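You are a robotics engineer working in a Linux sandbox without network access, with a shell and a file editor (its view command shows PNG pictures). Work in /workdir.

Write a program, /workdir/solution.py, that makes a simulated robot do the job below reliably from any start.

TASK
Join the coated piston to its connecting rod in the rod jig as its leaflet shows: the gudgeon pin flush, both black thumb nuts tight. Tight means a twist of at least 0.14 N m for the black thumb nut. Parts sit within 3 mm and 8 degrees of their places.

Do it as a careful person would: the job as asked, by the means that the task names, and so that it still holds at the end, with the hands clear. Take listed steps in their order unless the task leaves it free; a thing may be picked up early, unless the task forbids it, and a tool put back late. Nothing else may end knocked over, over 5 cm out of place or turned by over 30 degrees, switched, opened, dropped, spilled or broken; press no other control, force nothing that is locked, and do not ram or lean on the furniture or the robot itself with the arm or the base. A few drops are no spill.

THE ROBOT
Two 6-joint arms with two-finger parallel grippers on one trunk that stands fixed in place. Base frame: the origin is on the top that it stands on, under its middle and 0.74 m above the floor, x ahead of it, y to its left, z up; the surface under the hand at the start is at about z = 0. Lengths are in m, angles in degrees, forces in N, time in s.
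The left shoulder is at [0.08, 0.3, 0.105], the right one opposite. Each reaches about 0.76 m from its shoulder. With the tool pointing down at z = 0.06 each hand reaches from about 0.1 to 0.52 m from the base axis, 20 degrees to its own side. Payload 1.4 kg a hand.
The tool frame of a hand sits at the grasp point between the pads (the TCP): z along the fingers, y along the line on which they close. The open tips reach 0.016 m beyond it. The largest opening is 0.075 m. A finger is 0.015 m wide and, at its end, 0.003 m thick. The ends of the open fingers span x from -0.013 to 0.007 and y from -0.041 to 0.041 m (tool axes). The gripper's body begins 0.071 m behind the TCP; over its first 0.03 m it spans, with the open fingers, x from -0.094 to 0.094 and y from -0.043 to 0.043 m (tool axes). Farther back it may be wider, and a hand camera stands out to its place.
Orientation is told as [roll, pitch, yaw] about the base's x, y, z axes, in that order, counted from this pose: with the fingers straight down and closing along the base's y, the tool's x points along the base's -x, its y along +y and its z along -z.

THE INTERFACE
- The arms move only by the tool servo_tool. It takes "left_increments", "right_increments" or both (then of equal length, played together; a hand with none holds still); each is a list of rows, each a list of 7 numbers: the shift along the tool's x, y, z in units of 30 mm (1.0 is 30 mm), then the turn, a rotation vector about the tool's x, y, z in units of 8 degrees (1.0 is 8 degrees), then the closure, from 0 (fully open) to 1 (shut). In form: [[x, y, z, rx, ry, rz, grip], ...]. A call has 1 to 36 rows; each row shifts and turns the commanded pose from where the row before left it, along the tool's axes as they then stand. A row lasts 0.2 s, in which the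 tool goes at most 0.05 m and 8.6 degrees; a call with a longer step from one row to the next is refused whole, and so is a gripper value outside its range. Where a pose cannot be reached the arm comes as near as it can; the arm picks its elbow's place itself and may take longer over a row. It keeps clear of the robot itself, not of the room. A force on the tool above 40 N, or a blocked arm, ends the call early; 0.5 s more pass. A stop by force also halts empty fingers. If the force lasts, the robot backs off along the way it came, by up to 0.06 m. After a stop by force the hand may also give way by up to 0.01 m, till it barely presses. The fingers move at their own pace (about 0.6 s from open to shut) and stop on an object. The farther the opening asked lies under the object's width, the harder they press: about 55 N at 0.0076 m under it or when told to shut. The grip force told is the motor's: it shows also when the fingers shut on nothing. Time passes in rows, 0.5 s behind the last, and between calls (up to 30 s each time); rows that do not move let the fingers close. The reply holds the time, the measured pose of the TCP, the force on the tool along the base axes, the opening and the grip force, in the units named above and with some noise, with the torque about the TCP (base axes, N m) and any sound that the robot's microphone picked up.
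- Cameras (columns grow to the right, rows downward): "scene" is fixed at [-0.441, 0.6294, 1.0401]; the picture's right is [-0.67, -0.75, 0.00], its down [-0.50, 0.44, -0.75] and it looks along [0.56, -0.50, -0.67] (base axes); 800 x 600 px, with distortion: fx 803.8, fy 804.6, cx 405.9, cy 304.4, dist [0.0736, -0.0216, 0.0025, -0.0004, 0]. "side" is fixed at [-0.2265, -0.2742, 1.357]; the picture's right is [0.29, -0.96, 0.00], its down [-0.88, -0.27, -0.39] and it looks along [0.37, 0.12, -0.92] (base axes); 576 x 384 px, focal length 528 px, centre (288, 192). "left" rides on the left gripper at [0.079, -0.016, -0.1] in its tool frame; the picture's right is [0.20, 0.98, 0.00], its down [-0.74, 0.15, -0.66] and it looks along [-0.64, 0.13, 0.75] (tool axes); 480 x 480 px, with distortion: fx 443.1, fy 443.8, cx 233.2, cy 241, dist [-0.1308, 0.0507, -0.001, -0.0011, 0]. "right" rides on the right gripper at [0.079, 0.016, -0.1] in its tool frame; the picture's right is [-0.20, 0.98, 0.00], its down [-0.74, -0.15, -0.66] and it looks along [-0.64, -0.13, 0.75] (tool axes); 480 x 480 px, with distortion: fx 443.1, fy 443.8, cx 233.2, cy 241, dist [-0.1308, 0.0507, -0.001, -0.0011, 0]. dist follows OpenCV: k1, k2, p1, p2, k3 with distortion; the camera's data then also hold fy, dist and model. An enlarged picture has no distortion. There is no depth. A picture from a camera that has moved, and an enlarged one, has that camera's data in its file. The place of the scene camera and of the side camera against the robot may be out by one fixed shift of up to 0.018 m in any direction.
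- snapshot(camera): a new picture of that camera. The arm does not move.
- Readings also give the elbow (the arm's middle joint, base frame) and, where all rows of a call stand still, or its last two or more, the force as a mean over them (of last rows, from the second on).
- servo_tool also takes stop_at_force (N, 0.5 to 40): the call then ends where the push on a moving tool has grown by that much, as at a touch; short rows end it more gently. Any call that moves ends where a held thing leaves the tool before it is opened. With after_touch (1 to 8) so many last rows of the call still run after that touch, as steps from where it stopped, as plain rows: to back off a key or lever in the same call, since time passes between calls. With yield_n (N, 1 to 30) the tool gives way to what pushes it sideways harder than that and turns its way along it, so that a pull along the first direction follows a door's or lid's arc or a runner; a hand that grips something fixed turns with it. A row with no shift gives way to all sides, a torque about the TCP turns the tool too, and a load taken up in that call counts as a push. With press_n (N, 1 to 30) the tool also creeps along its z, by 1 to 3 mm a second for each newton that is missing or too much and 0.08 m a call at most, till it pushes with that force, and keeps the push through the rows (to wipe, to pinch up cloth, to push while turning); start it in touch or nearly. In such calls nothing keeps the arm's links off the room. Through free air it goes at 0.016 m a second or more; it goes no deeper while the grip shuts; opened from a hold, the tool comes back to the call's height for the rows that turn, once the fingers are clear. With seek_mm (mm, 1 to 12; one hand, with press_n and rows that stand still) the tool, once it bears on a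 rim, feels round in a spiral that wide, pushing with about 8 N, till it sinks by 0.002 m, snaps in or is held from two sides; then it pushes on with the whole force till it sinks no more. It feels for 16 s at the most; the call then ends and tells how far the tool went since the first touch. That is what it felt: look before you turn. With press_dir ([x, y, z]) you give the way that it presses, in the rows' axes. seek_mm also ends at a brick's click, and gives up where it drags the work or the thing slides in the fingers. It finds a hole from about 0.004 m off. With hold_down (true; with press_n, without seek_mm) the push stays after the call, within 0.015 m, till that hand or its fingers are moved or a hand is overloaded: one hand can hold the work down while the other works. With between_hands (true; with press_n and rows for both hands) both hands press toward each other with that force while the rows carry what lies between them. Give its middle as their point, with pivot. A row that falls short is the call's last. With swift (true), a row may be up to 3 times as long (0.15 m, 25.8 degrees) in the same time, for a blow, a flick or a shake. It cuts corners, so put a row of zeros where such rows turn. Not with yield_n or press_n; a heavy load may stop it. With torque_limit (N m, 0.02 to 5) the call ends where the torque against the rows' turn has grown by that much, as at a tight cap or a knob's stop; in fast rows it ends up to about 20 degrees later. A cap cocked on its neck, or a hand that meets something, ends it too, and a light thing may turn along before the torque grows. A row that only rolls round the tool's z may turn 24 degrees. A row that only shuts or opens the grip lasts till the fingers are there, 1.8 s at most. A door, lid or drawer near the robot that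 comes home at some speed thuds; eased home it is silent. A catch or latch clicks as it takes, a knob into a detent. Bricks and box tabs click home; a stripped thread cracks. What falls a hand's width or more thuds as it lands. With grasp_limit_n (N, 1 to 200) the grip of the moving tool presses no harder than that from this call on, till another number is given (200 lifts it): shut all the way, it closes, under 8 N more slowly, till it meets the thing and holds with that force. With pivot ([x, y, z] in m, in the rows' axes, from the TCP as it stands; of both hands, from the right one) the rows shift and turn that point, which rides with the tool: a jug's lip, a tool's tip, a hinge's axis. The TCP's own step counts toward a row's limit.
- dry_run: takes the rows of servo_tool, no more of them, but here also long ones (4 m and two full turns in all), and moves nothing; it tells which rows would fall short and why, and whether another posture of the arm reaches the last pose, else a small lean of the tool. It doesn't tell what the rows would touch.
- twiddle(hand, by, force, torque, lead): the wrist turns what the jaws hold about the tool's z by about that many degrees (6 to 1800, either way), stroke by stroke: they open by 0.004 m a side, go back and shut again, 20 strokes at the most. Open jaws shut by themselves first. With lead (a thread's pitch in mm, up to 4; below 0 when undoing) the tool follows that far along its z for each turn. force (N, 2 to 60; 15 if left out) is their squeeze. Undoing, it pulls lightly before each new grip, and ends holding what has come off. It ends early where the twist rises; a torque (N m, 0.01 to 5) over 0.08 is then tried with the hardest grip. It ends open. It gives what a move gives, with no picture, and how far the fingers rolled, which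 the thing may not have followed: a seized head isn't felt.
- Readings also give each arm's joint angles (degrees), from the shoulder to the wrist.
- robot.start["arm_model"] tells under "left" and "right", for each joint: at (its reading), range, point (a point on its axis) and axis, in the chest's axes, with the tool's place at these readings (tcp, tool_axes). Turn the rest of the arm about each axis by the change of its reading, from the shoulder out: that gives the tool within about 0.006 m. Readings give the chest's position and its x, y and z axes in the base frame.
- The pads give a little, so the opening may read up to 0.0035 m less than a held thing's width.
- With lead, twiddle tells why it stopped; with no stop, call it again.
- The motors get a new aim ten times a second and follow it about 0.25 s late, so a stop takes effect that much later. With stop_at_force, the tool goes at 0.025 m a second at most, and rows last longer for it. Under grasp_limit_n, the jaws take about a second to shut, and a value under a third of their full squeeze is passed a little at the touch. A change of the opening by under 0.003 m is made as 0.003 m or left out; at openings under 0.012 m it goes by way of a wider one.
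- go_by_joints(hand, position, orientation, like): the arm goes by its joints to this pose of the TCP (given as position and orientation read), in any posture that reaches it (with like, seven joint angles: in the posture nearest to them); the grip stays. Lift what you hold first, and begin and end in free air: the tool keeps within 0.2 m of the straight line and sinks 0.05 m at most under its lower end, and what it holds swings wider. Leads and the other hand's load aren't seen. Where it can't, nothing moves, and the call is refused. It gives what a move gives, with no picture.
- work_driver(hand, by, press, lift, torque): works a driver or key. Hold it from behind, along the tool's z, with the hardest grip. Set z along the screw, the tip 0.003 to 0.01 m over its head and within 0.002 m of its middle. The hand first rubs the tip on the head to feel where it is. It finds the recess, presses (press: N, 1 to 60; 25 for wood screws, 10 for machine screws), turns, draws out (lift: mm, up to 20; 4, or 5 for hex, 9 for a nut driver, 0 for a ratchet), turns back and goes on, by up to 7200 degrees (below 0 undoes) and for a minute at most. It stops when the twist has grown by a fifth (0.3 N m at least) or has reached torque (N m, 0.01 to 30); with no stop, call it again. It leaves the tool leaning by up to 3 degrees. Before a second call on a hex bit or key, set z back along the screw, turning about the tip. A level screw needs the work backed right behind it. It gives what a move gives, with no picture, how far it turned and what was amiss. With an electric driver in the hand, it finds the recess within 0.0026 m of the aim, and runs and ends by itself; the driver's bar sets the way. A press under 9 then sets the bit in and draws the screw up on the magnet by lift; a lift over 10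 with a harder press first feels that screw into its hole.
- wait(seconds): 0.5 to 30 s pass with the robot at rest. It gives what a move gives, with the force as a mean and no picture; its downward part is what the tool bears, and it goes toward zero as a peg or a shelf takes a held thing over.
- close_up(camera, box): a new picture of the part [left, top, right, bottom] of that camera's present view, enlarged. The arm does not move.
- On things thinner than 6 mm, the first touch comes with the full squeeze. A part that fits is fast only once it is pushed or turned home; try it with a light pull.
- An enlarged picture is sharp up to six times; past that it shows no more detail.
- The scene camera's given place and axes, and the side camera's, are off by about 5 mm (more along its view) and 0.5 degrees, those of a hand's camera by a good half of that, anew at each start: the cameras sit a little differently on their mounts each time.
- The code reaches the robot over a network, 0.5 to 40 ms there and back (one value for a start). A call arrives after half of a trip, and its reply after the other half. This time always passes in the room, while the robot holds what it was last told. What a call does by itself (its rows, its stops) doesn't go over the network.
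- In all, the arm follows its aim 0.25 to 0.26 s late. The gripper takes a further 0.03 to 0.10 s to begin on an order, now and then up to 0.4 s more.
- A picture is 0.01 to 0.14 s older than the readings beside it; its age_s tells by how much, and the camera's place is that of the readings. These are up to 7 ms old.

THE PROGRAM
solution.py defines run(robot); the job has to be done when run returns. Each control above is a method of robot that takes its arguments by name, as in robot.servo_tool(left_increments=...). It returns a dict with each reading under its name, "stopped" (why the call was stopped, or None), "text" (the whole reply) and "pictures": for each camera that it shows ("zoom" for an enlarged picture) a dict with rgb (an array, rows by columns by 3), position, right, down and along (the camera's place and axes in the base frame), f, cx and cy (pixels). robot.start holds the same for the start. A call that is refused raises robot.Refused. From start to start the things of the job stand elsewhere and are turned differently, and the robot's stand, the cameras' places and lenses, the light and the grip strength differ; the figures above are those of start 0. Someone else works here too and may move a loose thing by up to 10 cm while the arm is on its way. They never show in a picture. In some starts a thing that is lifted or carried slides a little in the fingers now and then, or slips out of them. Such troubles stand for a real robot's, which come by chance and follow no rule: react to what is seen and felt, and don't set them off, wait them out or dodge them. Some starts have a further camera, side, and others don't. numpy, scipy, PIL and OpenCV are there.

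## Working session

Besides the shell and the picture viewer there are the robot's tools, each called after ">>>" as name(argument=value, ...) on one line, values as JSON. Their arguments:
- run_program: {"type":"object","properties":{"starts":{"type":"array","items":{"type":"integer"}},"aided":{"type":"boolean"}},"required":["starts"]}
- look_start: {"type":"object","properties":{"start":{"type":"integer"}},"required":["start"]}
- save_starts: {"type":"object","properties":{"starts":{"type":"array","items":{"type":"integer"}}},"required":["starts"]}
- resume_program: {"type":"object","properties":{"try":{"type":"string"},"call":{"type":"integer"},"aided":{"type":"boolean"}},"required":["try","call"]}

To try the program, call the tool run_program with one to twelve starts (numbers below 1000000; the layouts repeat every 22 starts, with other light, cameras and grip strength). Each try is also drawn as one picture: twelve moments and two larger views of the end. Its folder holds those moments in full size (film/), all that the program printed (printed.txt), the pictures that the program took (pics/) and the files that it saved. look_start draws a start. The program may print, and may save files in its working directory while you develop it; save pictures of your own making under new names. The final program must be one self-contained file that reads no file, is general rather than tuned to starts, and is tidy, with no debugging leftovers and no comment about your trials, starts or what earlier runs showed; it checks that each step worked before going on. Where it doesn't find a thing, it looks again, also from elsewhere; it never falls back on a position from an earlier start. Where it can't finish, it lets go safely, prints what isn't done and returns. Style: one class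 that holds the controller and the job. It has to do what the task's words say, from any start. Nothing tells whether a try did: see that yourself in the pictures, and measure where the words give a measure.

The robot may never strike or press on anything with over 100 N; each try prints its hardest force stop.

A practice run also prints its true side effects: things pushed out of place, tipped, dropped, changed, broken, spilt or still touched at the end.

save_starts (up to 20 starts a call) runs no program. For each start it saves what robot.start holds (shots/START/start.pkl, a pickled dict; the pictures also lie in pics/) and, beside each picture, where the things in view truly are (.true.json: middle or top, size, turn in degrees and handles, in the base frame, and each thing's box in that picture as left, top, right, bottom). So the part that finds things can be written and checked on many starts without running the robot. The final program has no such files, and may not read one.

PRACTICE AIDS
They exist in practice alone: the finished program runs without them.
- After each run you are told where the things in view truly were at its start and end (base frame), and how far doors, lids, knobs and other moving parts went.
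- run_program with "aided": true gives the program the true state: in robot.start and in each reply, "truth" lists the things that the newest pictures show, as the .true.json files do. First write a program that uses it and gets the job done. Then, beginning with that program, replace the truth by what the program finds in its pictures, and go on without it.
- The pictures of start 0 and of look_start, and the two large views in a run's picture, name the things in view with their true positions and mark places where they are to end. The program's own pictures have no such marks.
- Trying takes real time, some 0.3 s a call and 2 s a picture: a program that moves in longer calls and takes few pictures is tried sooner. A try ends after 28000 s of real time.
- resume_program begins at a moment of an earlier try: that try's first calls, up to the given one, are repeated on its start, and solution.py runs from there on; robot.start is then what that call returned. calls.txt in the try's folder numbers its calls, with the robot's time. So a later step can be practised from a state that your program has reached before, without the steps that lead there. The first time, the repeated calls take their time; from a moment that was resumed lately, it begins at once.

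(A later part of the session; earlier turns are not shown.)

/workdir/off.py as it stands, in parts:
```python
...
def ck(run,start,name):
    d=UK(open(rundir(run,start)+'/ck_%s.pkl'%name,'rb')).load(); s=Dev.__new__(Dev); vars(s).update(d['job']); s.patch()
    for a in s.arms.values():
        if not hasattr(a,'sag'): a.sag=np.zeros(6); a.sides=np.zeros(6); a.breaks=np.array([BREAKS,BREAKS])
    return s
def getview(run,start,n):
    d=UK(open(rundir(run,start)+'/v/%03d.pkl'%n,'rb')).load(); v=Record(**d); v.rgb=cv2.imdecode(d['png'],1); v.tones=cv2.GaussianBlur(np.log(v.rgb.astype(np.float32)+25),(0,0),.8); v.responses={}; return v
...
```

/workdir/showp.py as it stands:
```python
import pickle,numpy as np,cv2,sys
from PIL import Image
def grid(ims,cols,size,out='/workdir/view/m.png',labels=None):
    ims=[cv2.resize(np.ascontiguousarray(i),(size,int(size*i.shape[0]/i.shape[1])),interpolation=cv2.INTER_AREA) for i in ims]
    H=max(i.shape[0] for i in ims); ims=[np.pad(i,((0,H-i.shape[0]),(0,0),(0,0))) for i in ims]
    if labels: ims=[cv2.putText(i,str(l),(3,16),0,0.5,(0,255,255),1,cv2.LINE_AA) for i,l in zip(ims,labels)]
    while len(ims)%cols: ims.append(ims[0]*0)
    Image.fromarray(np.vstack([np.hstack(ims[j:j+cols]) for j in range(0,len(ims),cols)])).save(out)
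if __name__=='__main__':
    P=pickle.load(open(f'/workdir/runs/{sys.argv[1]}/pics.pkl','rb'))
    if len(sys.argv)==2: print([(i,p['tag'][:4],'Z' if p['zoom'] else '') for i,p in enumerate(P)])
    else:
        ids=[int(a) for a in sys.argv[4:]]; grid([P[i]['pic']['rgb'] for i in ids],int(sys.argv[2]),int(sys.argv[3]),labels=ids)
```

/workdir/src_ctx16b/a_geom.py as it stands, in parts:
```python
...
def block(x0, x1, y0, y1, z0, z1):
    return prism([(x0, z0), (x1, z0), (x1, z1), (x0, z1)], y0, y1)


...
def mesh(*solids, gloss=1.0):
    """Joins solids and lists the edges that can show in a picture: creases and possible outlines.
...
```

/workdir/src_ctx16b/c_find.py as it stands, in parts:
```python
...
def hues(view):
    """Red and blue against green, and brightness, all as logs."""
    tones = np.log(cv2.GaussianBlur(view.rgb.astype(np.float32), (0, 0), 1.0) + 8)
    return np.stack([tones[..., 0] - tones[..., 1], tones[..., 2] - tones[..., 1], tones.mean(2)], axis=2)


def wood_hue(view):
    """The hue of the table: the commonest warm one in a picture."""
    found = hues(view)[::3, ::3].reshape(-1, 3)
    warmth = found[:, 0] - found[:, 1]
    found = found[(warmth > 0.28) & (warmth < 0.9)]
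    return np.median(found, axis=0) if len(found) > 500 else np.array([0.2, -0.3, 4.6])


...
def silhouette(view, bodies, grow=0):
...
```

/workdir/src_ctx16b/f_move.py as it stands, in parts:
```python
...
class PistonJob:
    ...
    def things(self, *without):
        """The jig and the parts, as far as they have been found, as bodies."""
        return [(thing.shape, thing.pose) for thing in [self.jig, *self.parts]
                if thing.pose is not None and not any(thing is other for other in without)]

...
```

```bash
cd /workdir && cat > t145.py <<'E'
from off import *
solution.LOG=open('/dev/null','w')
BENCH=mesh(block(150,480,-400,150,0,1))
def new_hue(view,mask,q):
    found=hues(view)[mask]
    if len(found)<500: return None
    warmth=found[:,0]-found[:,1]
    return np.median(found[np.abs(warmth-np.percentile(warmth,q))<0.12],axis=0)
rows=[]
for d in sorted(glob.glob('runs/04[2-8]_start*')):
    if not os.path.exists(d+'/ck_survey.pkl'): continue
    run,start=int(d[5:8]),int(d.split('start')[1])
    j=ck(run,start,'survey'); seen=set()
    for n in range(1,40):
        try: v=getview(run,start,n)
        except Exception: continue
        if v.camera in seen: continue
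        seen.add(v.camera)
        free=~silhouette(v,v.screens,3)
        true=silhouette(v,[(mesh(block(-200,140,-300,300,0,1)),j.jig.pose)])&free&~silhouette(v,j.things()+list(j.room.values()),6)
        t=np.median(hues(v)[true],axis=0)
        m=silhouette(v,[(BENCH,np.eye(4))])&free
        rows.append((run,start,v.camera,t,wood_hue(v)-t,new_hue(v,m,75)-t,new_hue(v,m,65)-t,new_hue(v,free,80)-t,m.sum()))
for k,name in ((4,'old'),(5,'bench75'),(6,'bench65'),(7,'free80')):
    E=np.array([r[k] for r in rows]); print(name,'mean',E.mean(0),'sd',E.std(0).round(3),'max',np.abs(E).max(0))
    for i in np.argsort(-np.abs(E[:,:2]).max(1))[:4]: print('   ',*rows[i][:4],E[i])
W=np.array([r[3][0]-r[3][1] for r in rows]); print(np.sort(W)[[0,1,2,3,-4,-3,-2,-1]],min(r[-1] for r in rows))
E
python t145.py
```

```text
old mean [-0.    0.   -0.03] sd [0.01 0.02 0.02] max [0.19 0.27 0.12]
    48 463221 left [ 0.27 -0.66  4.55] [-0.19  0.27 -0.05]
    44 1050 side [ 0.23 -0.35  4.46] [-0.05  0.05 -0.08]
    45 1061 scene [ 0.26 -0.37  4.52] [-0.02  0.03 -0.09]
    47 193671 scene [ 0.27 -0.37  4.66] [-0.02  0.03 -0.04]
bench75 mean [ 0.   -0.   -0.01] sd [0.   0.   0.02] max [0.01 0.01 0.07]
    45 1063 side [ 0.18 -0.2   4.65] [ 0.   -0.01 -0.04]
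    45 1063 scene [ 0.17 -0.24  4.45] [ 0.01 -0.01 -0.01]
    45 1067 scene [ 0.22 -0.32  4.59] [ 0.   -0.01  0.  ]
    43 1041 scene [ 0.2  -0.27  4.53] [ 0.   -0.01 -0.05]
bench65 mean [ 0.   -0.   -0.01] sd [0.   0.   0.02] max [0.01 0.01 0.07]
    45 1063 side [ 0.18 -0.2   4.65] [ 0.   -0.01 -0.05]
    45 1063 scene [ 0.17 -0.24  4.45] [ 0.   -0.01 -0.02]
    43 1041 scene [ 0.2  -0.27  4.53] [ 0.   -0.01 -0.05]
    45 1067 scene [ 0.22 -0.32  4.59] [ 0.   -0.01  0.  ]
free80 mean [-0.    0.   -0.02] sd [0.01 0.02 0.02] max [0.12 0.2  0.2 ]
    47 901233 scene [ 0.17 -0.25  4.58] [-0.12  0.2  -0.2 ]
    44 1050 side [ 0.23 -0.35  4.46] [-0.12  0.18 -0.12]
    42 1037 scene [ 0.22 -0.31  4.64] [-0.01  0.01 -0.05]
    44 1055 scene [ 0.2  -0.29  4.68] [-0.   -0.01 -0.08]
[0.26 0.28 0.31 0.35 0.68 0.68 0.71 0.93] 10769
```

```bash
cd /workdir; ls; cat build.sh; wc -l src/*.py; diff -r src src_ctx16b && echo same
```

```text
__pycache__
ba.py
build.sh
cal10.pkl
camu.py
ctx.sh
dev0.py
dev1.py
dev10.py
dev2.py
dev3.py
dev4.py
dev5.py
dev6.py
dev7.py
dev8.py
dev9.py
dev_r.py
devlib.py
devtail.py
dv.py
e1.py
e11.py
e12.py
e13.py
e14.py
e15.py
e16.py
e17.py
e2.py
e3.py
e4.py
ed1.py
ed10.py
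ed11.py
ed2.py
ed3.py
ed4.py
ed5.py
ed6.py
ed7.py
ed8.py
ed9.py
final_046.py
finger.pkl
jig.pkl
jigs.pkl
kin.py
layouts.pkl
mem.txt
mk.sh
mont.py
new_hands.txt
nuts.py
o0.pkl
o1.pkl
o1.txt
o2.txt
o43a.txt
o43b.txt
off.py
parts.pkl
parts2.pkl
parts_p.py
pics
play.pkl
plot.py
prof
pulserows.pkl
runs
shots
showp.py
solution.py
src
src_ctx10
src_ctx11
src_ctx12a
src_ctx13a
src_ctx14a
src_ctx14b
src_ctx15a
src_ctx15b
src_ctx16a
src_ctx16b
src_ctx2
src_ctx7
src_ctx8
src_ctx9
start0
sub.py
t1.py
t10.py
t100.py
t101.py
t102.py
t103.py
t104.py
t105.py
t106.py
t107.py
t108.py
t109.py
t11.py
t110.py
t111.py
t112.py
t113.py
t114.py
t115.py
t116.py
t117.py
t118.py
t119.py
t12.py
t120.py
t121.py
t122.py
t123.py
t124.py
t125.py
t126.py
t127.py
t128.py
t129.py
t13.py
t130.py
t131.py
t132.py
t133.py
t134.py
t135.py
t136.py
t137.py
t14.py
t140.py
t141.py
t142.py
t143.py
t144.py
t145.py
t15.py
t16.py
t17.py
t18.py
t19.py
t2.py
t20.py
t21.py
t22.py
t23.py
t24.py
t25.py
t26.py
t27.py
t28.py
t29.py
t3.py
t30.py
t31.py
t32.py
t33.py
t34.py
t35.py
t36.py
t37.py
t38.py
t39.py
t4.py
t40.py
t41.py
t42.py
t43.py
t5.py
t50.py
t51.py
t52.py
t53.py
t54.py
t55.py
t56.py
t57.py
t58.py
t59.py
t6.py
t60.py
t61.py
t62.py
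t63.py
t64.py
t65.py
t66.py
t67.py
t7.py
t70.py
t71.py
t72.py
t73.py
t74.py
t8.py
t80.py
t81.py
t82.py
t83.py
t84.py
t85.py
t86.py
t87.py
t88.py
t89.py
t9.py
t90.py
t91.py
t92.py
t93.py
t94.py
t95.py
t96.py
t97.py
t98.py
view
which.txt
z13.pkl
#!/bin/bash
# usage: build.sh [dev tail file]
cd /workdir
if [ -n "$1" ]; then T="devtail.py $1"; else T=src/z_run.py; fi
cat src/a_*.py src/b_arm.py src/b_models.py src/b_things.py src/c_vision.py src/c_find.py src/[d-y]_*.py $T > solution.py; python -c "import solution"
   200 src/a_geom.py
   128 src/b_arm.py
    77 src/b_models.py
   265 src/b_things.py
   188 src/c_find.py
   210 src/c_vision.py
   297 src/f_move.py
   283 src/g_look.py
   153 src/h_parts.py
   769 src/i_hands.py
    37 src/j_job.py
     4 src/z_run.py
  2611 total
same
```

```bash
cd /workdir; cat src/i_hands.py
```

```text
    # ------------------------------------------------------------ choosing a hold

    def ease(self, hand, tools):
        """How readily an arm takes some poses: above the table, far from its joints' ends, with the fingers pointing
        down, and unlike those with which the present step has gone wrong."""
        margins = self.margin(hand, backward(self.arms[hand].base, tools))
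        ratings = 0.2 * np.minimum(margins, 15) - np.arccos(-tools[..., 2, 2].clip(-1, 1))
        for failed in self.arms[hand].failures:
            ratings -= np.sum(tools[..., :3, :3] * failed[:3, :3], axis=(-1, -2)) > 1 + 2 * np.cos(15 * DEG)
        lowest = (tools[..., 2, :3] @ HAND_CORNERS[hand].T).min(-1) + tools[..., 2, 3]
        return np.where((margins > 2) & (lowest > 0), ratings, -np.inf)

    def rate(self, hand, tools, stop, opening, obstacles, least):
        """How well a hand gets to each of some poses at a stop and away, either backing off or by the stop's move."""
        ways = [tools] + [way for share in (1, 0.5, 0.2)
                          for way in (frame(share * stop.move) @ tools, backed(tools, share * stop.back))]
        ratings, room = self.ease(hand, np.array(ways)).min(0), np.full(len(tools), np.inf)
        for way in ways:
            left = np.isfinite(ratings) & (room > least)
            if left.any():
                joints = backward(self.arms[hand].base, way[left])
                room[left] = np.minimum(room[left], self.clearance(hand, joints, obstacles, opening, close=True))
        return np.where(room > least, ratings + np.minimum(0.65 * room / MM, 4), -np.inf)

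    def best_hold(self, hand, part, holds, stops, obstacles, beaten):
        """Of some holds on a part, the best with which a hand gets to each stop and away again, or None.

        A stop is a pose of the part, the move that it leaves by, how far the empty hand backs off, the fingers' gap to
        the part and the room that they need. Each hold is first rated as if nothing were in the way, and checked only
        when that puts it ahead."""
        alike = KINDS[part.kind].alike
        tools = np.array([stop.pose @ alike @ holds.tools[:, None] for stop in stops])
        ratings, checked = self.ease(hand, tools) + 4, np.zeros(tools.shape[:3], bool)
        while True:
            totals = holds.merits + ratings.max(2).sum(0)
            best = np.argmax(totals)
            if totals[best] <= beaten:
                return None
            turns = ratings[:, best].argmax(1)
            pending = [k for k, turn in enumerate(turns) if not checked[k, best, turn]]
            if not pending:
                return Record(hand=hand, part=part, stops=stops, rating=totals[best], width=holds.widths[best],
                              tools=alike[turns] @ holds.tools[best])
            k = pending[-1]
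            hopes = holds.merits[:, None] + ratings[k] + np.delete(ratings, k, axis=0).max(2).sum(0)[:, None]
            hopes[checked[k]] = -np.inf
            batch = np.argsort(-hopes, axis=None)[:100]
            batch = np.unravel_index(batch[hopes.flat[batch] > beaten - 1e-9], hopes.shape)
            opening = holds.widths[batch[0]].max() + 2 * stops[k].gap
            ratings[k][batch] = self.rate(hand, tools[k][batch], stops[k], opening, obstacles, stops[k].room)
            checked[k][batch] = True

    def surroundings(self, *without):
        """For each hand, what it has to keep from, but for some parts, while the other one is parked."""
        return {hand: self.obstacles(hand, 7 * MM, without, arm_bodies(other, self.arms[other].base, PARKED, WIDEST))
                for hand, other in OTHER.items()}

    def choose(self, part, holds, courses, surroundings):
        """The best hand and hold for a part, on the best of some courses of stops, or None."""
        best = None
        for hand, stops in product(HANDS, courses):
            best = self.best_hold(hand, part, holds, stops, surroundings[hand], best.rating if best else 0) or best
        return best

    def seat(self, step, gap=0.0, mate=None):
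        """Where a step's part has to go, or a gap short of that, going by where one of its mates is."""
        mate = self.placed[mate or step.gates[-1].mate]
        guide = self.placed.get(GUIDES.get(mate.kind), mate)
        axes = guide.pose @ inverse(guide.place)
        return frame(mate.pose[:3, 3] - carry(axes, mate.place[:3, 3])) @ axes @ frame(step.way * gap) @ step.place

    def table_stop(self, pose):
        return Record(pose=pose, move=EZ * LIFT, back=BACK_OFF, gap=PICK_GAP, room=ROOMS[0], step=None)

    def jig_stop(self, step, gap):
        pose = self.seat(step, gap)
        move = self.seat(step, step.run)[:3, 3] - pose[:3, 3]
        return Record(pose=pose, move=move, back=step.back, gap=RELEASE_GAP, room=ROOMS[0], step=step)

    def plan(self, part, start, goals, surroundings):
        """The best hand, hold and way to take a part from one stop to any of some in the jig, or None."""
        return self.choose(part, setting_grasps(part.kind), [[start, goal] for goal in goals], surroundings)

    def free_poses(self, part, rests):
        """Poses in which a part could lie on a free spot of the table, the roomier and more central ones rather first."""
        cells = self.table_cells(0.17)
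        bodies = [*self.room.values(), *self.trunk(), *self.things(part)]
        room = distance_field(body_points(bodies, 4 * MM), 0.1)(cells + 5 * MM * EZ) - part.shape.radius
        merits = np.minimum(room, 0.04) - 0.2 * np.linalg.norm(cells - [0.26, -0.04, 0], axis=1)
        while rests and (room > 0.012).any():
            spot = cells[np.argmax(np.where(room > 0.012, merits + self.rng.normal(0, 0.015, len(cells)), -np.inf))]
            yield on_table(part.shape, turned(EZ, self.rng.uniform(0, 360)) @ rests[self.rng.integers(len(rests))], spot)

    def plan_leg(self, part, start, poses, surroundings):
        """The best plan for moving a part to one of some poses on the table, or None. It turns by a right angle at most."""
        poses = [release_pose(part.kind, pose, start.pose) for pose in poses]
        poses = [pose for pose in poses if nearest_up(part.kind, [start.pose], pose)[2] > 0]
        for fall in FALLS.get(part.kind, [0]):
            courses = [[start, self.table_stop(frame(EZ * fall * MM) @ pose)] for pose in poses]
            plan = self.choose(part, grasps(part.kind, True), courses, surroundings)
            if plan:
                return plan
        return None

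    def plan_relay(self, part, start, goals):
        """A plan to put a part down in a handy pose, from which it can be taken to a goal; failing that, in one from which
        it can be taken to a handy pose, or at all."""
        kind, surroundings, handy, options = KINDS[part.kind], self.surroundings(part), [], []
        for pose in islice(self.free_poses(part, kind.rests * 2 + kind.rare[-1:]), 90):
            onward = self.plan(part, self.table_stop(pose), goals, surroundings)
            leg = onward and self.plan_leg(part, start, [pose], surroundings)
            handy += [pose] if onward else []
            options += [(leg.rating + 2 * onward.rating, len(options), leg)] if leg else []
            if len(options) > 4 or len(handy) > 20:
                break
        if options:
            return max(options)[2]
        for pose in islice(self.free_poses(part, kind.rests + kind.rare), 150):
            leg = self.plan_leg(part, start, [pose], surroundings)
            if leg:
                onward = self.plan_leg(part, self.table_stop(pose), handy[:6], surroundings)
                options.append((leg.rating + 2 * onward.rating if onward else 0, len(options), leg))
            if sum(option[0] > 0 for option in options) > 2:
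                break
        return max(options)[2] if options else None

    def open_up(self, part, holds, stops):
        """The best plan for getting to one of some stops, or None.

        Loose parts that are in the way are moved aside first. Where it is tight even so, the stops ask for less room."""
        courses = [[stop] for stop in stops]
        for room in ROOMS:
            for stop in stops:
                stop.room = room
            for _ in range(4):
                others = [each for each in self.loose() if each is not part and not self.in_jig(each)]
                free = self.choose(part, holds, courses, self.surroundings(part, *others))
                plan = free and self.choose(part, holds, courses, self.surroundings(part))
                if not free or (plan and plan.rating > free.rating - 2.5):
                    break
                stop = free.stops[0]
                tools = [frame(share * stop.move) @ stop.pose @ free.tools[0] for share in (0, 1)]
                if not self.move_aside(others, [body for tool in tools for body in hand_bodies(tool, free.width)]):
                    break
            if plan:
                return plan
        return None

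    def clear_way(self, part, stops):
        """Moves aside those loose parts that lie in or near a part's way into the jig."""
        bodies = [(part.shape, frame(share * stop.move) @ stop.pose) for stop in stops for share in np.linspace(0, 1, 9)]
        distances = distance_field(body_points(bodies, 2 * MM), 2 * BERTH)
        for other in self.loose():
            room = np.inf if other is part else distances(body_points([(other.shape, other.pose)], 2 * MM)).min()
            if room < BERTH and not self.move_aside([other], bodies) and room < ROOMS[0]:
                raise Trouble('the %s lies in the way' % other.kind)

    def move_aside(self, parts, bodies):
        """Moves that one of some parts away which lies nearest to some bodies; tells whether there was a way to."""
        errand, distances = self.errand, cKDTree(body_points(bodies, 6 * MM)).query
        part = min(parts, key=lambda each: distances(carry(each.pose, each.shape.points))[0].min())
        for rests in (KINDS[part.kind].rests, KINDS[part.kind].rare):
            poses = (pose for pose in islice(self.free_poses(part, rests), 200) if distances(pose[:3, 3])[0] > 0.1)
            leg = self.plan_leg(part, self.table_stop(part.pose), islice(poses, 12), self.surroundings(part))
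            if leg:
                self.pick(leg)
                self.put_down(leg.hand, leg.stops[1].pose)
                self.errand = errand
                return True
        return False

    # ------------------------------------------------------------ taking a part and putting it down

    def go(self, hand, tool):
        joints = backward(self.arms[hand].base, tool)
        if self.margin(hand, joints) < -1 or not self.travel(hand, joints):
            raise Trouble('the %s hand found no way' % hand)

    def cramped(self, plan):
        """Tells whether a closer look has shown a part to lie so that the planned hold on it has no room."""
        part, stop, grasp = plan.part, plan.stops[0], plan.tools[0]
        if np.linalg.norm(pose_twist(inverse(stop.pose @ grasp) @ part.pose @ grasp) / spread(2, 3)) < 1:
            return False
        joints, obstacles = backward(self.arms[plan.hand].base, part.pose @ grasp), self.surroundings(part)[plan.hand]
        return self.clearance(plan.hand, joints[None], obstacles, plan.width + 2 * PICK_GAP, close=True)[0] < 0.6 * MM

    def pick(self, plan):
        """Takes a part as planned, watching it on the way in, and lifts it."""
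        hand, part, grasp, arm = plan.hand, plan.part, plan.tools[0], self.arms[plan.hand]
        self.errand = plan
        self.park(OTHER[hand])
        self.set_grip(hand, plan.width + 2 * PICK_GAP)
        self.go(hand, backed(part.pose @ grasp, BACK_OFF))
        self.unsettle(part, [2, 2, 0], [0, 0, 3])
        for length in (BACK_OFF, 18 * MM, 0):
            goal = backed(part.pose @ grasp, length)
            if length < BACK_OFF:
                self.shift(hand, backed(goal, 3 * MM * (length == 0)))
                self.settle(hand, goal, goal[:3, 3], spread(1.0 if length == 0 else 2.0, 1.2), length > 0)
            if not self.look_at(hand, part) and length:
                raise Trouble('the %s is not where it was' % part.kind)
            if length and self.cramped(plan):
                self.errand = None
                raise Trouble('the %s does not lie as it seemed to' % part.kind)
        for tolerance in (spread(0.7, 0.8), spread(2, 1.5)):
            self.settle(hand, part.pose @ grasp, self.tool(hand)[:3, 3], tolerance, False)
        if np.linalg.norm((part.pose @ grasp - self.tool(hand))[:3, 3]) > 4 * MM:
            raise Trouble('the hand was held up on its way to the %s' % part.kind)
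        self.set_grip(hand, 0, grasp_limit_n=KINDS[part.kind].squeeze)
        hold = inverse(self.tool(hand)) @ part.pose
        pinched = carry(hold, grasp[:3, 3])
        upright = rotation(np.cross(hold[:3, :3] @ grasp[:3, 1], EY))
        hold = frame(pinched * [1, 0, 1], upright) @ frame(-pinched) @ hold
        arm.load, arm.hold, arm.width, arm.misses = part, hold @ grasp @ inverse(plan.tools[1]), plan.width, 0
        self.note(self.readings)
        self.unsettle(part, [1.5, 0.7, 1.5], [1.5, 3, 1.5], self.tool(hand)[:3, :3], anew=True)
        self.check_grip(hand)
        self.shift(hand, frame(plan.stops[0].move) @ self.tool(hand))
        self.check_grip(hand)
        self.look_at(hand, part)

    def holds(self, hand):
        return -4.5 * MM < self.arms[hand].opening - self.arms[hand].width < 3 * MM

    def check_grip(self, hand):
        if not self.holds(hand):
            raise Trouble('the %s is not in the hand' % self.arms[hand].load.kind)

    def check_hold(self, hand, step):
        """Checks that a part which has slid in the fingers can still be set in."""
        arm = self.arms[hand]
        if np.abs(pose_twist(arm.hold @ self.errand.tools[1]) / spread(2.5, 5)).max() > 1:
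            obstacles, stop = self.surroundings(arm.load)[hand], self.jig_stop(step, step.drop)
            tools = self.aim(hand, step, step.drop)[None]
            if self.rate(hand, tools, stop, arm.width + 2 * RELEASE_GAP, obstacles, 0.6 * MM)[0] == -np.inf:
                raise Trouble('the %s has slid in the fingers' % arm.load.kind)

    def carry_to(self, hand, pose):
        """Takes the held part through the air to a pose; it may slide in the fingers on the way."""
        arm = self.arms[hand]
        self.go(hand, pose @ inverse(arm.hold))
        self.check_grip(hand)
        self.unsettle(arm.load, [1, 0.2, 1], [0.5, 2, 0.5], self.tool(hand)[:3, :3])
        if self.look_at(hand, arm.load) is False and self.find_load(hand):
            self.take_bearings(hand)
            self.look_at(hand, arm.load)

    def find_load(self, hand):
        """Looks for the held part farther off, where it may have slid and swung to; tells whether it was there."""
        arm, part, tips = self.arms[hand], self.arms[hand].load, self.tool(hand) @ frame(EZ * FINGER[0][0] * MM)
< truncated lines 252-494 >
...iew.pose[:3, 3]), np.linspace(-4.5, 4.5, 91) * MM
        ends = gaps[:, None, None] * step.way + np.sign(eye[1]) * PIN_END * MM * EY
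        hole, face = (tones_at(view, carry(seat, ends + radius * MM * CIRCLE)) for radius in (3.8, 5.5))
        contrasts, slant = (face - hole).mean(1), angle_between(np.abs(eye), EY)
        if contrasts.max() < max(0.4, 1.2 * contrasts[0], 1.2 * contrasts[-1]) or not 30 < slant < 72:
            return False
        part.pose = self.seat(step, gaps[np.argmax(contrasts)])
        self.unsettle(part, 0.3, 0.5, anew=True)
        return True

    def level(self, hand, step, stance):
        """The gap that the pin has if it touches the fingertips."""
        return (self.seat(step) - self.tool(hand) @ inverse(stance))[:3, 3] @ self.inward(step)

    def push(self, hand, part, step, stance):
        """Drives the pin before the fingertips; tells whether it came nearly flush."""
        gap, force = self.gap(part, step, PUSH_GATE), SHOVE
        for _ in range(15):
            self.watch(self.placed['piston'])
            level = self.level(hand, step, stance)
            if level < NEARLY_FLUSH + MM or force > HARDEST_SHOVE:
                break
            free, tips = level > gap + 6 * MM, (self.tool(hand) @ inverse(stance))[:3, 3]
            goal = self.seat(step, max(NEARLY_FLUSH, gap + 3 * MM if free else level - 4 * MM)) @ stance
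            if not self.advance(hand, goal, tips, 2 * PUSH_GATE.fit, free, self.inward(step), force * (not free)):
                force += SHOVE
            gap = min(gap, self.level(hand, step, stance))
            part.pose = self.seat(step, gap)
            self.jostle_mates()
        return level < NEARLY_FLUSH + MM

    def tap(self, hand, part, step, stance):
        """Drives the pin on pulse by pulse, till the other hand sees its far end come flush."""
        for _ in range(30):
            self.jostle_mates()
            seen, level = self.gauge(OTHER[hand], part, step), self.level(hand, step, stance)
            gap = self.gap(part, step, PUSH_GATE) if seen else level - 0.3 * MM
            astray = self.error(hand, self.seat(step, level) @ stance, part.pose[:3, 3], 4 * PUSH_GATE.fit)
            if gap < FLUSH / 2 or level < -3 * MM or np.linalg.norm(astray) > 1.5:
                break
            goal = self.seat(step, level - np.clip(max(gap, level - 2.5 * MM) / 2, 0.5 * MM, 1.5 * MM))
            self.settle(hand, goal @ stance, goal[:3, 3], spread((2, 0.25, 2), (2, 5, 6)), tries=1)
            part.pose = self.seat(step, min(gap, level))

    def find_pin(self, part, step):
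        """Sights the pin in its bore, or gauges it if it is nearly flush; tells whether it was there."""
        if abs(self.gap(part, step, PUSH_GATE)) > 4 * MM:
            found = self.watch(part)
        else:
            found = any(self.post_gauger(hand, [], step) and self.gauge(OTHER[hand], part, step) for hand in HANDS)
        self.unsettle(part, [0, 1.5 * (not found), 0], 0, self.jig.pose[:3, :3])
        return found or self.inspect(part, PUSH_GATE)

    def push_home(self, part, ways):
        """Pushes the pin in, from whichever side it stands out, till it is flush."""
        for tolerance in np.linspace(FLUSH, 2 * FLUSH, 7):
            if not self.find_pin(part, ways[0]):
                raise Trouble('the pin was lost from sight')
            gap, step = max(((self.gap(part, step, PUSH_GATE), step) for step in ways), key=lambda each: each[0])
            if gap < tolerance:
                return
            stop = self.jig_stop(step, 3.5 * MM)
            stop.move, stop.back, stop.gap = stop.move * (gap + 0.012) / step.run, 0, 0
            plan = self.open_up(part, pushes(), [stop])
            if not plan:
                break
            hand, stance = plan.hand, plan.tools[0]
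            tools = [self.seat(step, level) @ stance for level in (0, gap + 0.012)]
            self.park(OTHER[hand])
            self.go(hand, backed(tools[1], 0.02))
            self.set_grip(hand, PUSH_OPENING)
            self.shift(hand, tools[1])
            self.post_gauger(hand, tools, step)
            if self.push(hand, part, step, stance):
                self.tap(hand, part, step, stance)
            self.shift(hand, tools[1], 3 * MM, False)
        raise Trouble('the pin could not be pushed flush')

    # ------------------------------------------------------------ the nuts

    def plan_stroke(self, part, step):
        """The hand with the longest stroke for a nut on its stud, and the tool's poses along it in its seat's axes."""
        options, rolls = [], np.array([turned(EZ, -angle) for angle in range(0, 360, 6)])
        for hand, obstacles in self.surroundings(part).items():
            for grasp, merit in zip(NUT_GRASPS.tools, NUT_GRASPS.merits):
                stop = Record(move=EZ * (THREAD_START + 3 * MM), back=0)
                free = np.isfinite(self.rate(hand, self.seat(step) @ rolls @ grasp, stop, NUT_OPENING, obstacles, MM))
                for first in np.flatnonzero(free & ~np.roll(free, 1)):
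                    count = np.argmin(np.roll(free, -first))
                    options.append((count + 4 * merit, hand, np.roll(rolls, -first, axis=0)[1:count - 1] @ grasp))
        options = [option for option in options if len(option[2]) > 5]
        if not options:
            raise Trouble('the %s cannot be turned' % step.name)
        return max(options, key=lambda option: option[0])[1:]

    def turn_nut(self, hand, tools):
        """Takes a nut, turns it through the tool's poses and lets go; tells whether it got tight on the way."""
        arm = self.arms[hand]
        self.set_grip(hand, 0, grasp_limit_n=NUT_SQUEEZE)
        held = abs(arm.opening - 19 * MM) < 3 * MM
        tight = held and not self.glide(hand, backward(arm.base, tools[1:]), False, torque_limit=TIGHT)
        tight = tight and 'torque' in str(self.readings['stopped']) and abs(arm.opening - 19 * MM) < 3 * MM
        self.set_grip(hand, NUT_OPENING)
        if not held:
            raise Trouble('the nut is not between the fingers')
        return tight

    def straddle(self, hand, part, step, stroke):
        """Brings the open fingers down round a nut, at a pose of its stroke that can be reached from above."""
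        def poses(height):
            return self.seat(step, self.gap(part, step, step.gates[0]) + height) @ stroke

        margins = self.margin(hand, backward(self.arms[hand].base, poses(OVER_NUT)))
        entry = np.argmax(np.minimum(margins, 3) + np.abs(poses(0)[:, :3, 1] @ self.jig.pose[:3, 1]))
        self.park(OTHER[hand])
        self.set_grip(hand, NUT_OPENING)
        self.go(hand, poses(OVER_NUT)[entry])
        self.post_watcher(hand, poses(0)[::3], part, part.pose, step.gates[0])
        self.watch(part)
        self.settle(hand, poses(OVER_NUT)[entry], part.pose[:3, 3], spread(1.5, 2))
        self.shift(hand, poses(3 * MM)[entry], 3 * MM, False)
        return poses(0)

    def screw_down(self, part, step):
        """Turns a nut down its stud till it is seated and has stopped two strokes in a row by its twist.

        Each stroke is aimed between the stud and the stud's place in the jig, which keeps the rod upright."""
        hand, stroke = self.plan_stroke(part, step)
        arm, gate, lifted, stops = self.arms[hand], step.gates[0], frame(EZ * 3 * MM), 0
        tools = self.straddle(hand, part, step, stroke)
        for _ in range(STROKES):
            here = np.argmax(tools[:, :3, 0] @ self.tool(hand)[:3, 0])
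            self.glide_afresh(hand, backward(arm.base, np.r_[lifted @ tools[here:0:-1], tools[:1]]))
            self.jostle_mates()
            self.unsettle(part, [0.3, 0.3, 0.6], 0.5)
            self.watch(part)
            gap = self.gap(part, step, gate)
            if not self.entered(part, step):
                break
            seat = self.seat(step, gap, 'jig')
            seat[:3, 3] += (self.seat(step, gap) - seat)[:3, 3] * [0.5, 0.5, 1]
            tools = seat @ stroke
            self.settle(hand, tools[0], carry(seat, part.shape.middle), spread(1.2, 1.5), False, 8)
            if np.linalg.norm((tools[0] - self.tool(hand))[:3, 3]) > 6 * MM:
                raise Trouble('the hand was held up at the %s' % step.name)
            stops = stops + 1 if self.turn_nut(hand, tools) and gap < 1.5 * MM else 0
            if stops == 2:
                return self.shift(hand, lifted @ self.tool(hand), 3 * MM, False)
        raise Trouble('the %s did not get tight' % step.name)

    # ------------------------------------------------------------ the steps

    def loose(self, kind=None):
        return [part for part in self.parts if kind in (None, part.kind) and part.place is None and part.pose is not None]

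    def plan_pick(self, parts, goals):
        """A plan to take one of some parts to a goal, or else by way of the table, or None."""
        plans = [self.plan(part, self.table_stop(part.pose), goals, self.surroundings(part)) for part in parts]
        for part in parts:
            start = self.table_stop(part.pose)
            if not any(plans) and self.open_up(part, grasps(part.kind, True), [start]):
                plans = [self.plan(part, start, goals, self.surroundings(part)) or self.plan_relay(part, start, goals)]
        return max(filter(None, plans), key=lambda plan: plan.rating, default=None)

    def fetch(self, ways):
        """Takes a part for a step in a hold that it can be set in with: one that lies in the jig, or the right way up."""
        kind, goals = ways[0].kind, [self.jig_stop(step, step.drop) for step in ways]
        if any(part.kind == kind for part in self.missing()):
            raise Trouble('a %s was not found' % kind)
        merits = [3 * self.in_jig(part) + nearest_up(kind, [ways[0].place], part.pose)[2] for part in self.loose(kind)]
        parts = [part for part, merit in zip(self.loose(kind), merits) if merit > max(merits) - 0.5]
        self.errand = Record(part=parts[0], stops=[], tools=[])
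        self.clear_way(parts[0], goals)
        if self.open_up(parts[0], setting_grasps(kind), goals):
            for plan in islice(iter(lambda: self.plan_pick(parts, goals), None), LEGS):
                self.pick(plan)
                if plan.stops[1].step:
                    return plan
                self.put_down(plan.hand, plan.stops[1].pose)
        raise Trouble('no way was found to take the %s' % ways[0].name)

    def in_jig(self, part, pose=None):
        x, y, z = carry(inverse(self.jig.pose) @ (part.pose if pose is None else pose), part.shape.middle)
        return abs(x) < 0.045 and abs(y) < 0.03 + 0.05 * (z > 0.035)

    def entered(self, part, step):
        """Tells whether a part is in its place, or, if it is the pin or a nut, on its way there."""
        gap = self.gap(part, step, step.gates[-1])
        aside = np.linalg.norm(part.pose[:3, 3] - self.seat(step, max(gap, 0))[:3, 3])
        if part.kind == 'nut':
            return gap < STUD_GATE.contact and aside < 4 * MM
        if part.kind == 'pin':
            return gap < 40 * MM and aside < 10 * MM and abs(part.pose[:3, 1] @ self.inward(step)) > np.cos(15 * DEG)
        return self.sits(part, step)

    def attempt(self, ways):
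        begun = [(part, step) for part, step in product(self.loose(ways[0].kind), ways) if self.entered(part, step)]
        if begun:
            part, step = begun[0]
            self.errand = Record(part=part, stops=[], tools=[])
            if part.kind == 'pin':
                part.pose = self.seat(step, self.gap(part, step, PUSH_GATE))
        else:
            plan = self.fetch(ways)
            part, step = plan.part, plan.stops[1].step
            self.carry_to(plan.hand, self.seat(step, step.run))
            self.set_in(plan.hand, step)
        if part.kind == 'pin':
            self.push_home(part, ways)
        if part.kind == 'nut':
            self.screw_down(part, step)
        self.confirm(part, step)

    def empty_hands(self):
        """Puts back what a hand still holds, with the other one out of its way, and parks both."""
        for hand in sorted(HANDS, key=lambda hand: self.arms[hand].load is not None):
            arm = self.arms[hand]
            if arm.load and self.holds(hand):
                step = self.errand.stops[1].step
                if step and self.in_jig(arm.load):
                    out = self.seat(step, step.run) - self.seat(step, self.gap(arm.load, step, step.gates[-1]))
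                    self.shift(hand, frame(out[:3, 3]) @ self.tool(hand), 3 * MM, False)
                self.park(OTHER[hand])
                self.lay_down(hand)
            elif arm.load:
                self.release(hand)
            elif self.clearance(hand, self.joints(hand)[None], self.obstacles(hand), arm.opening)[0] < 5 * MM:
                self.shift(hand, backed(self.tool(hand), BACK_OFF), 3 * MM, False)
            self.park(hand)
        for hand in HANDS:
            self.park(hand)

    def shows_at(self, part, pose, step):
        """Tells whether a part can be seen at about some pose in the jig; if not, it counts as missing."""
        part.pose = pose
        self.unsettle(part, 2, 3, anew=True)
        if not self.inspect(part, step.gates[-1]):
            part.pose = None
        for hand in HANDS:
            self.park(hand)
        return part.pose is not None

    def regroup(self, ways):
        """After a mishap: empties the hands and finds the part that was being handled anew.

        It is looked for where it was last, then on the table, and then in its place, into which it may have fallen."""
        self.empty_hands()
        errand = self.errand
        if not errand or errand.part.place is not None:
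            return self.recover()
        for stop, tool in zip(errand.stops, errand.tools):
            self.arms[errand.hand].failures.append(stop.pose @ tool)
        part, last = errand.part, errand.last if errand.part.pose is None else errand.part.pose
        self.errand = Record(part=part, last=last, stops=[], tools=[])
        inside, part.pose = self.in_jig(part, last), None
        if not (inside and self.shows_at(part, last, ways[0])):
            self.recover(last[:3, 3])
        if inside and part.pose is None and part.kind != 'pin':
            self.shows_at(part, self.seat(ways[0]), ways[0])

    def do(self, ways):
        """Carries out a step, starting afresh where something goes wrong; tells whether it is done.

        Where it keeps going wrong, the step before it is gone over as well."""
        self.errand = None
        for attempt in range(ATTEMPTS):
            try:
                if attempt:
                    self.regroup(ways)
                if attempt % 3 == 2 and not self.go_over_last():
                    break
                self.attempt(ways)
                return True
            except self.mishaps as trouble:
                print('At the %s: %s.' % (ways[0].name, trouble))
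        return False
```

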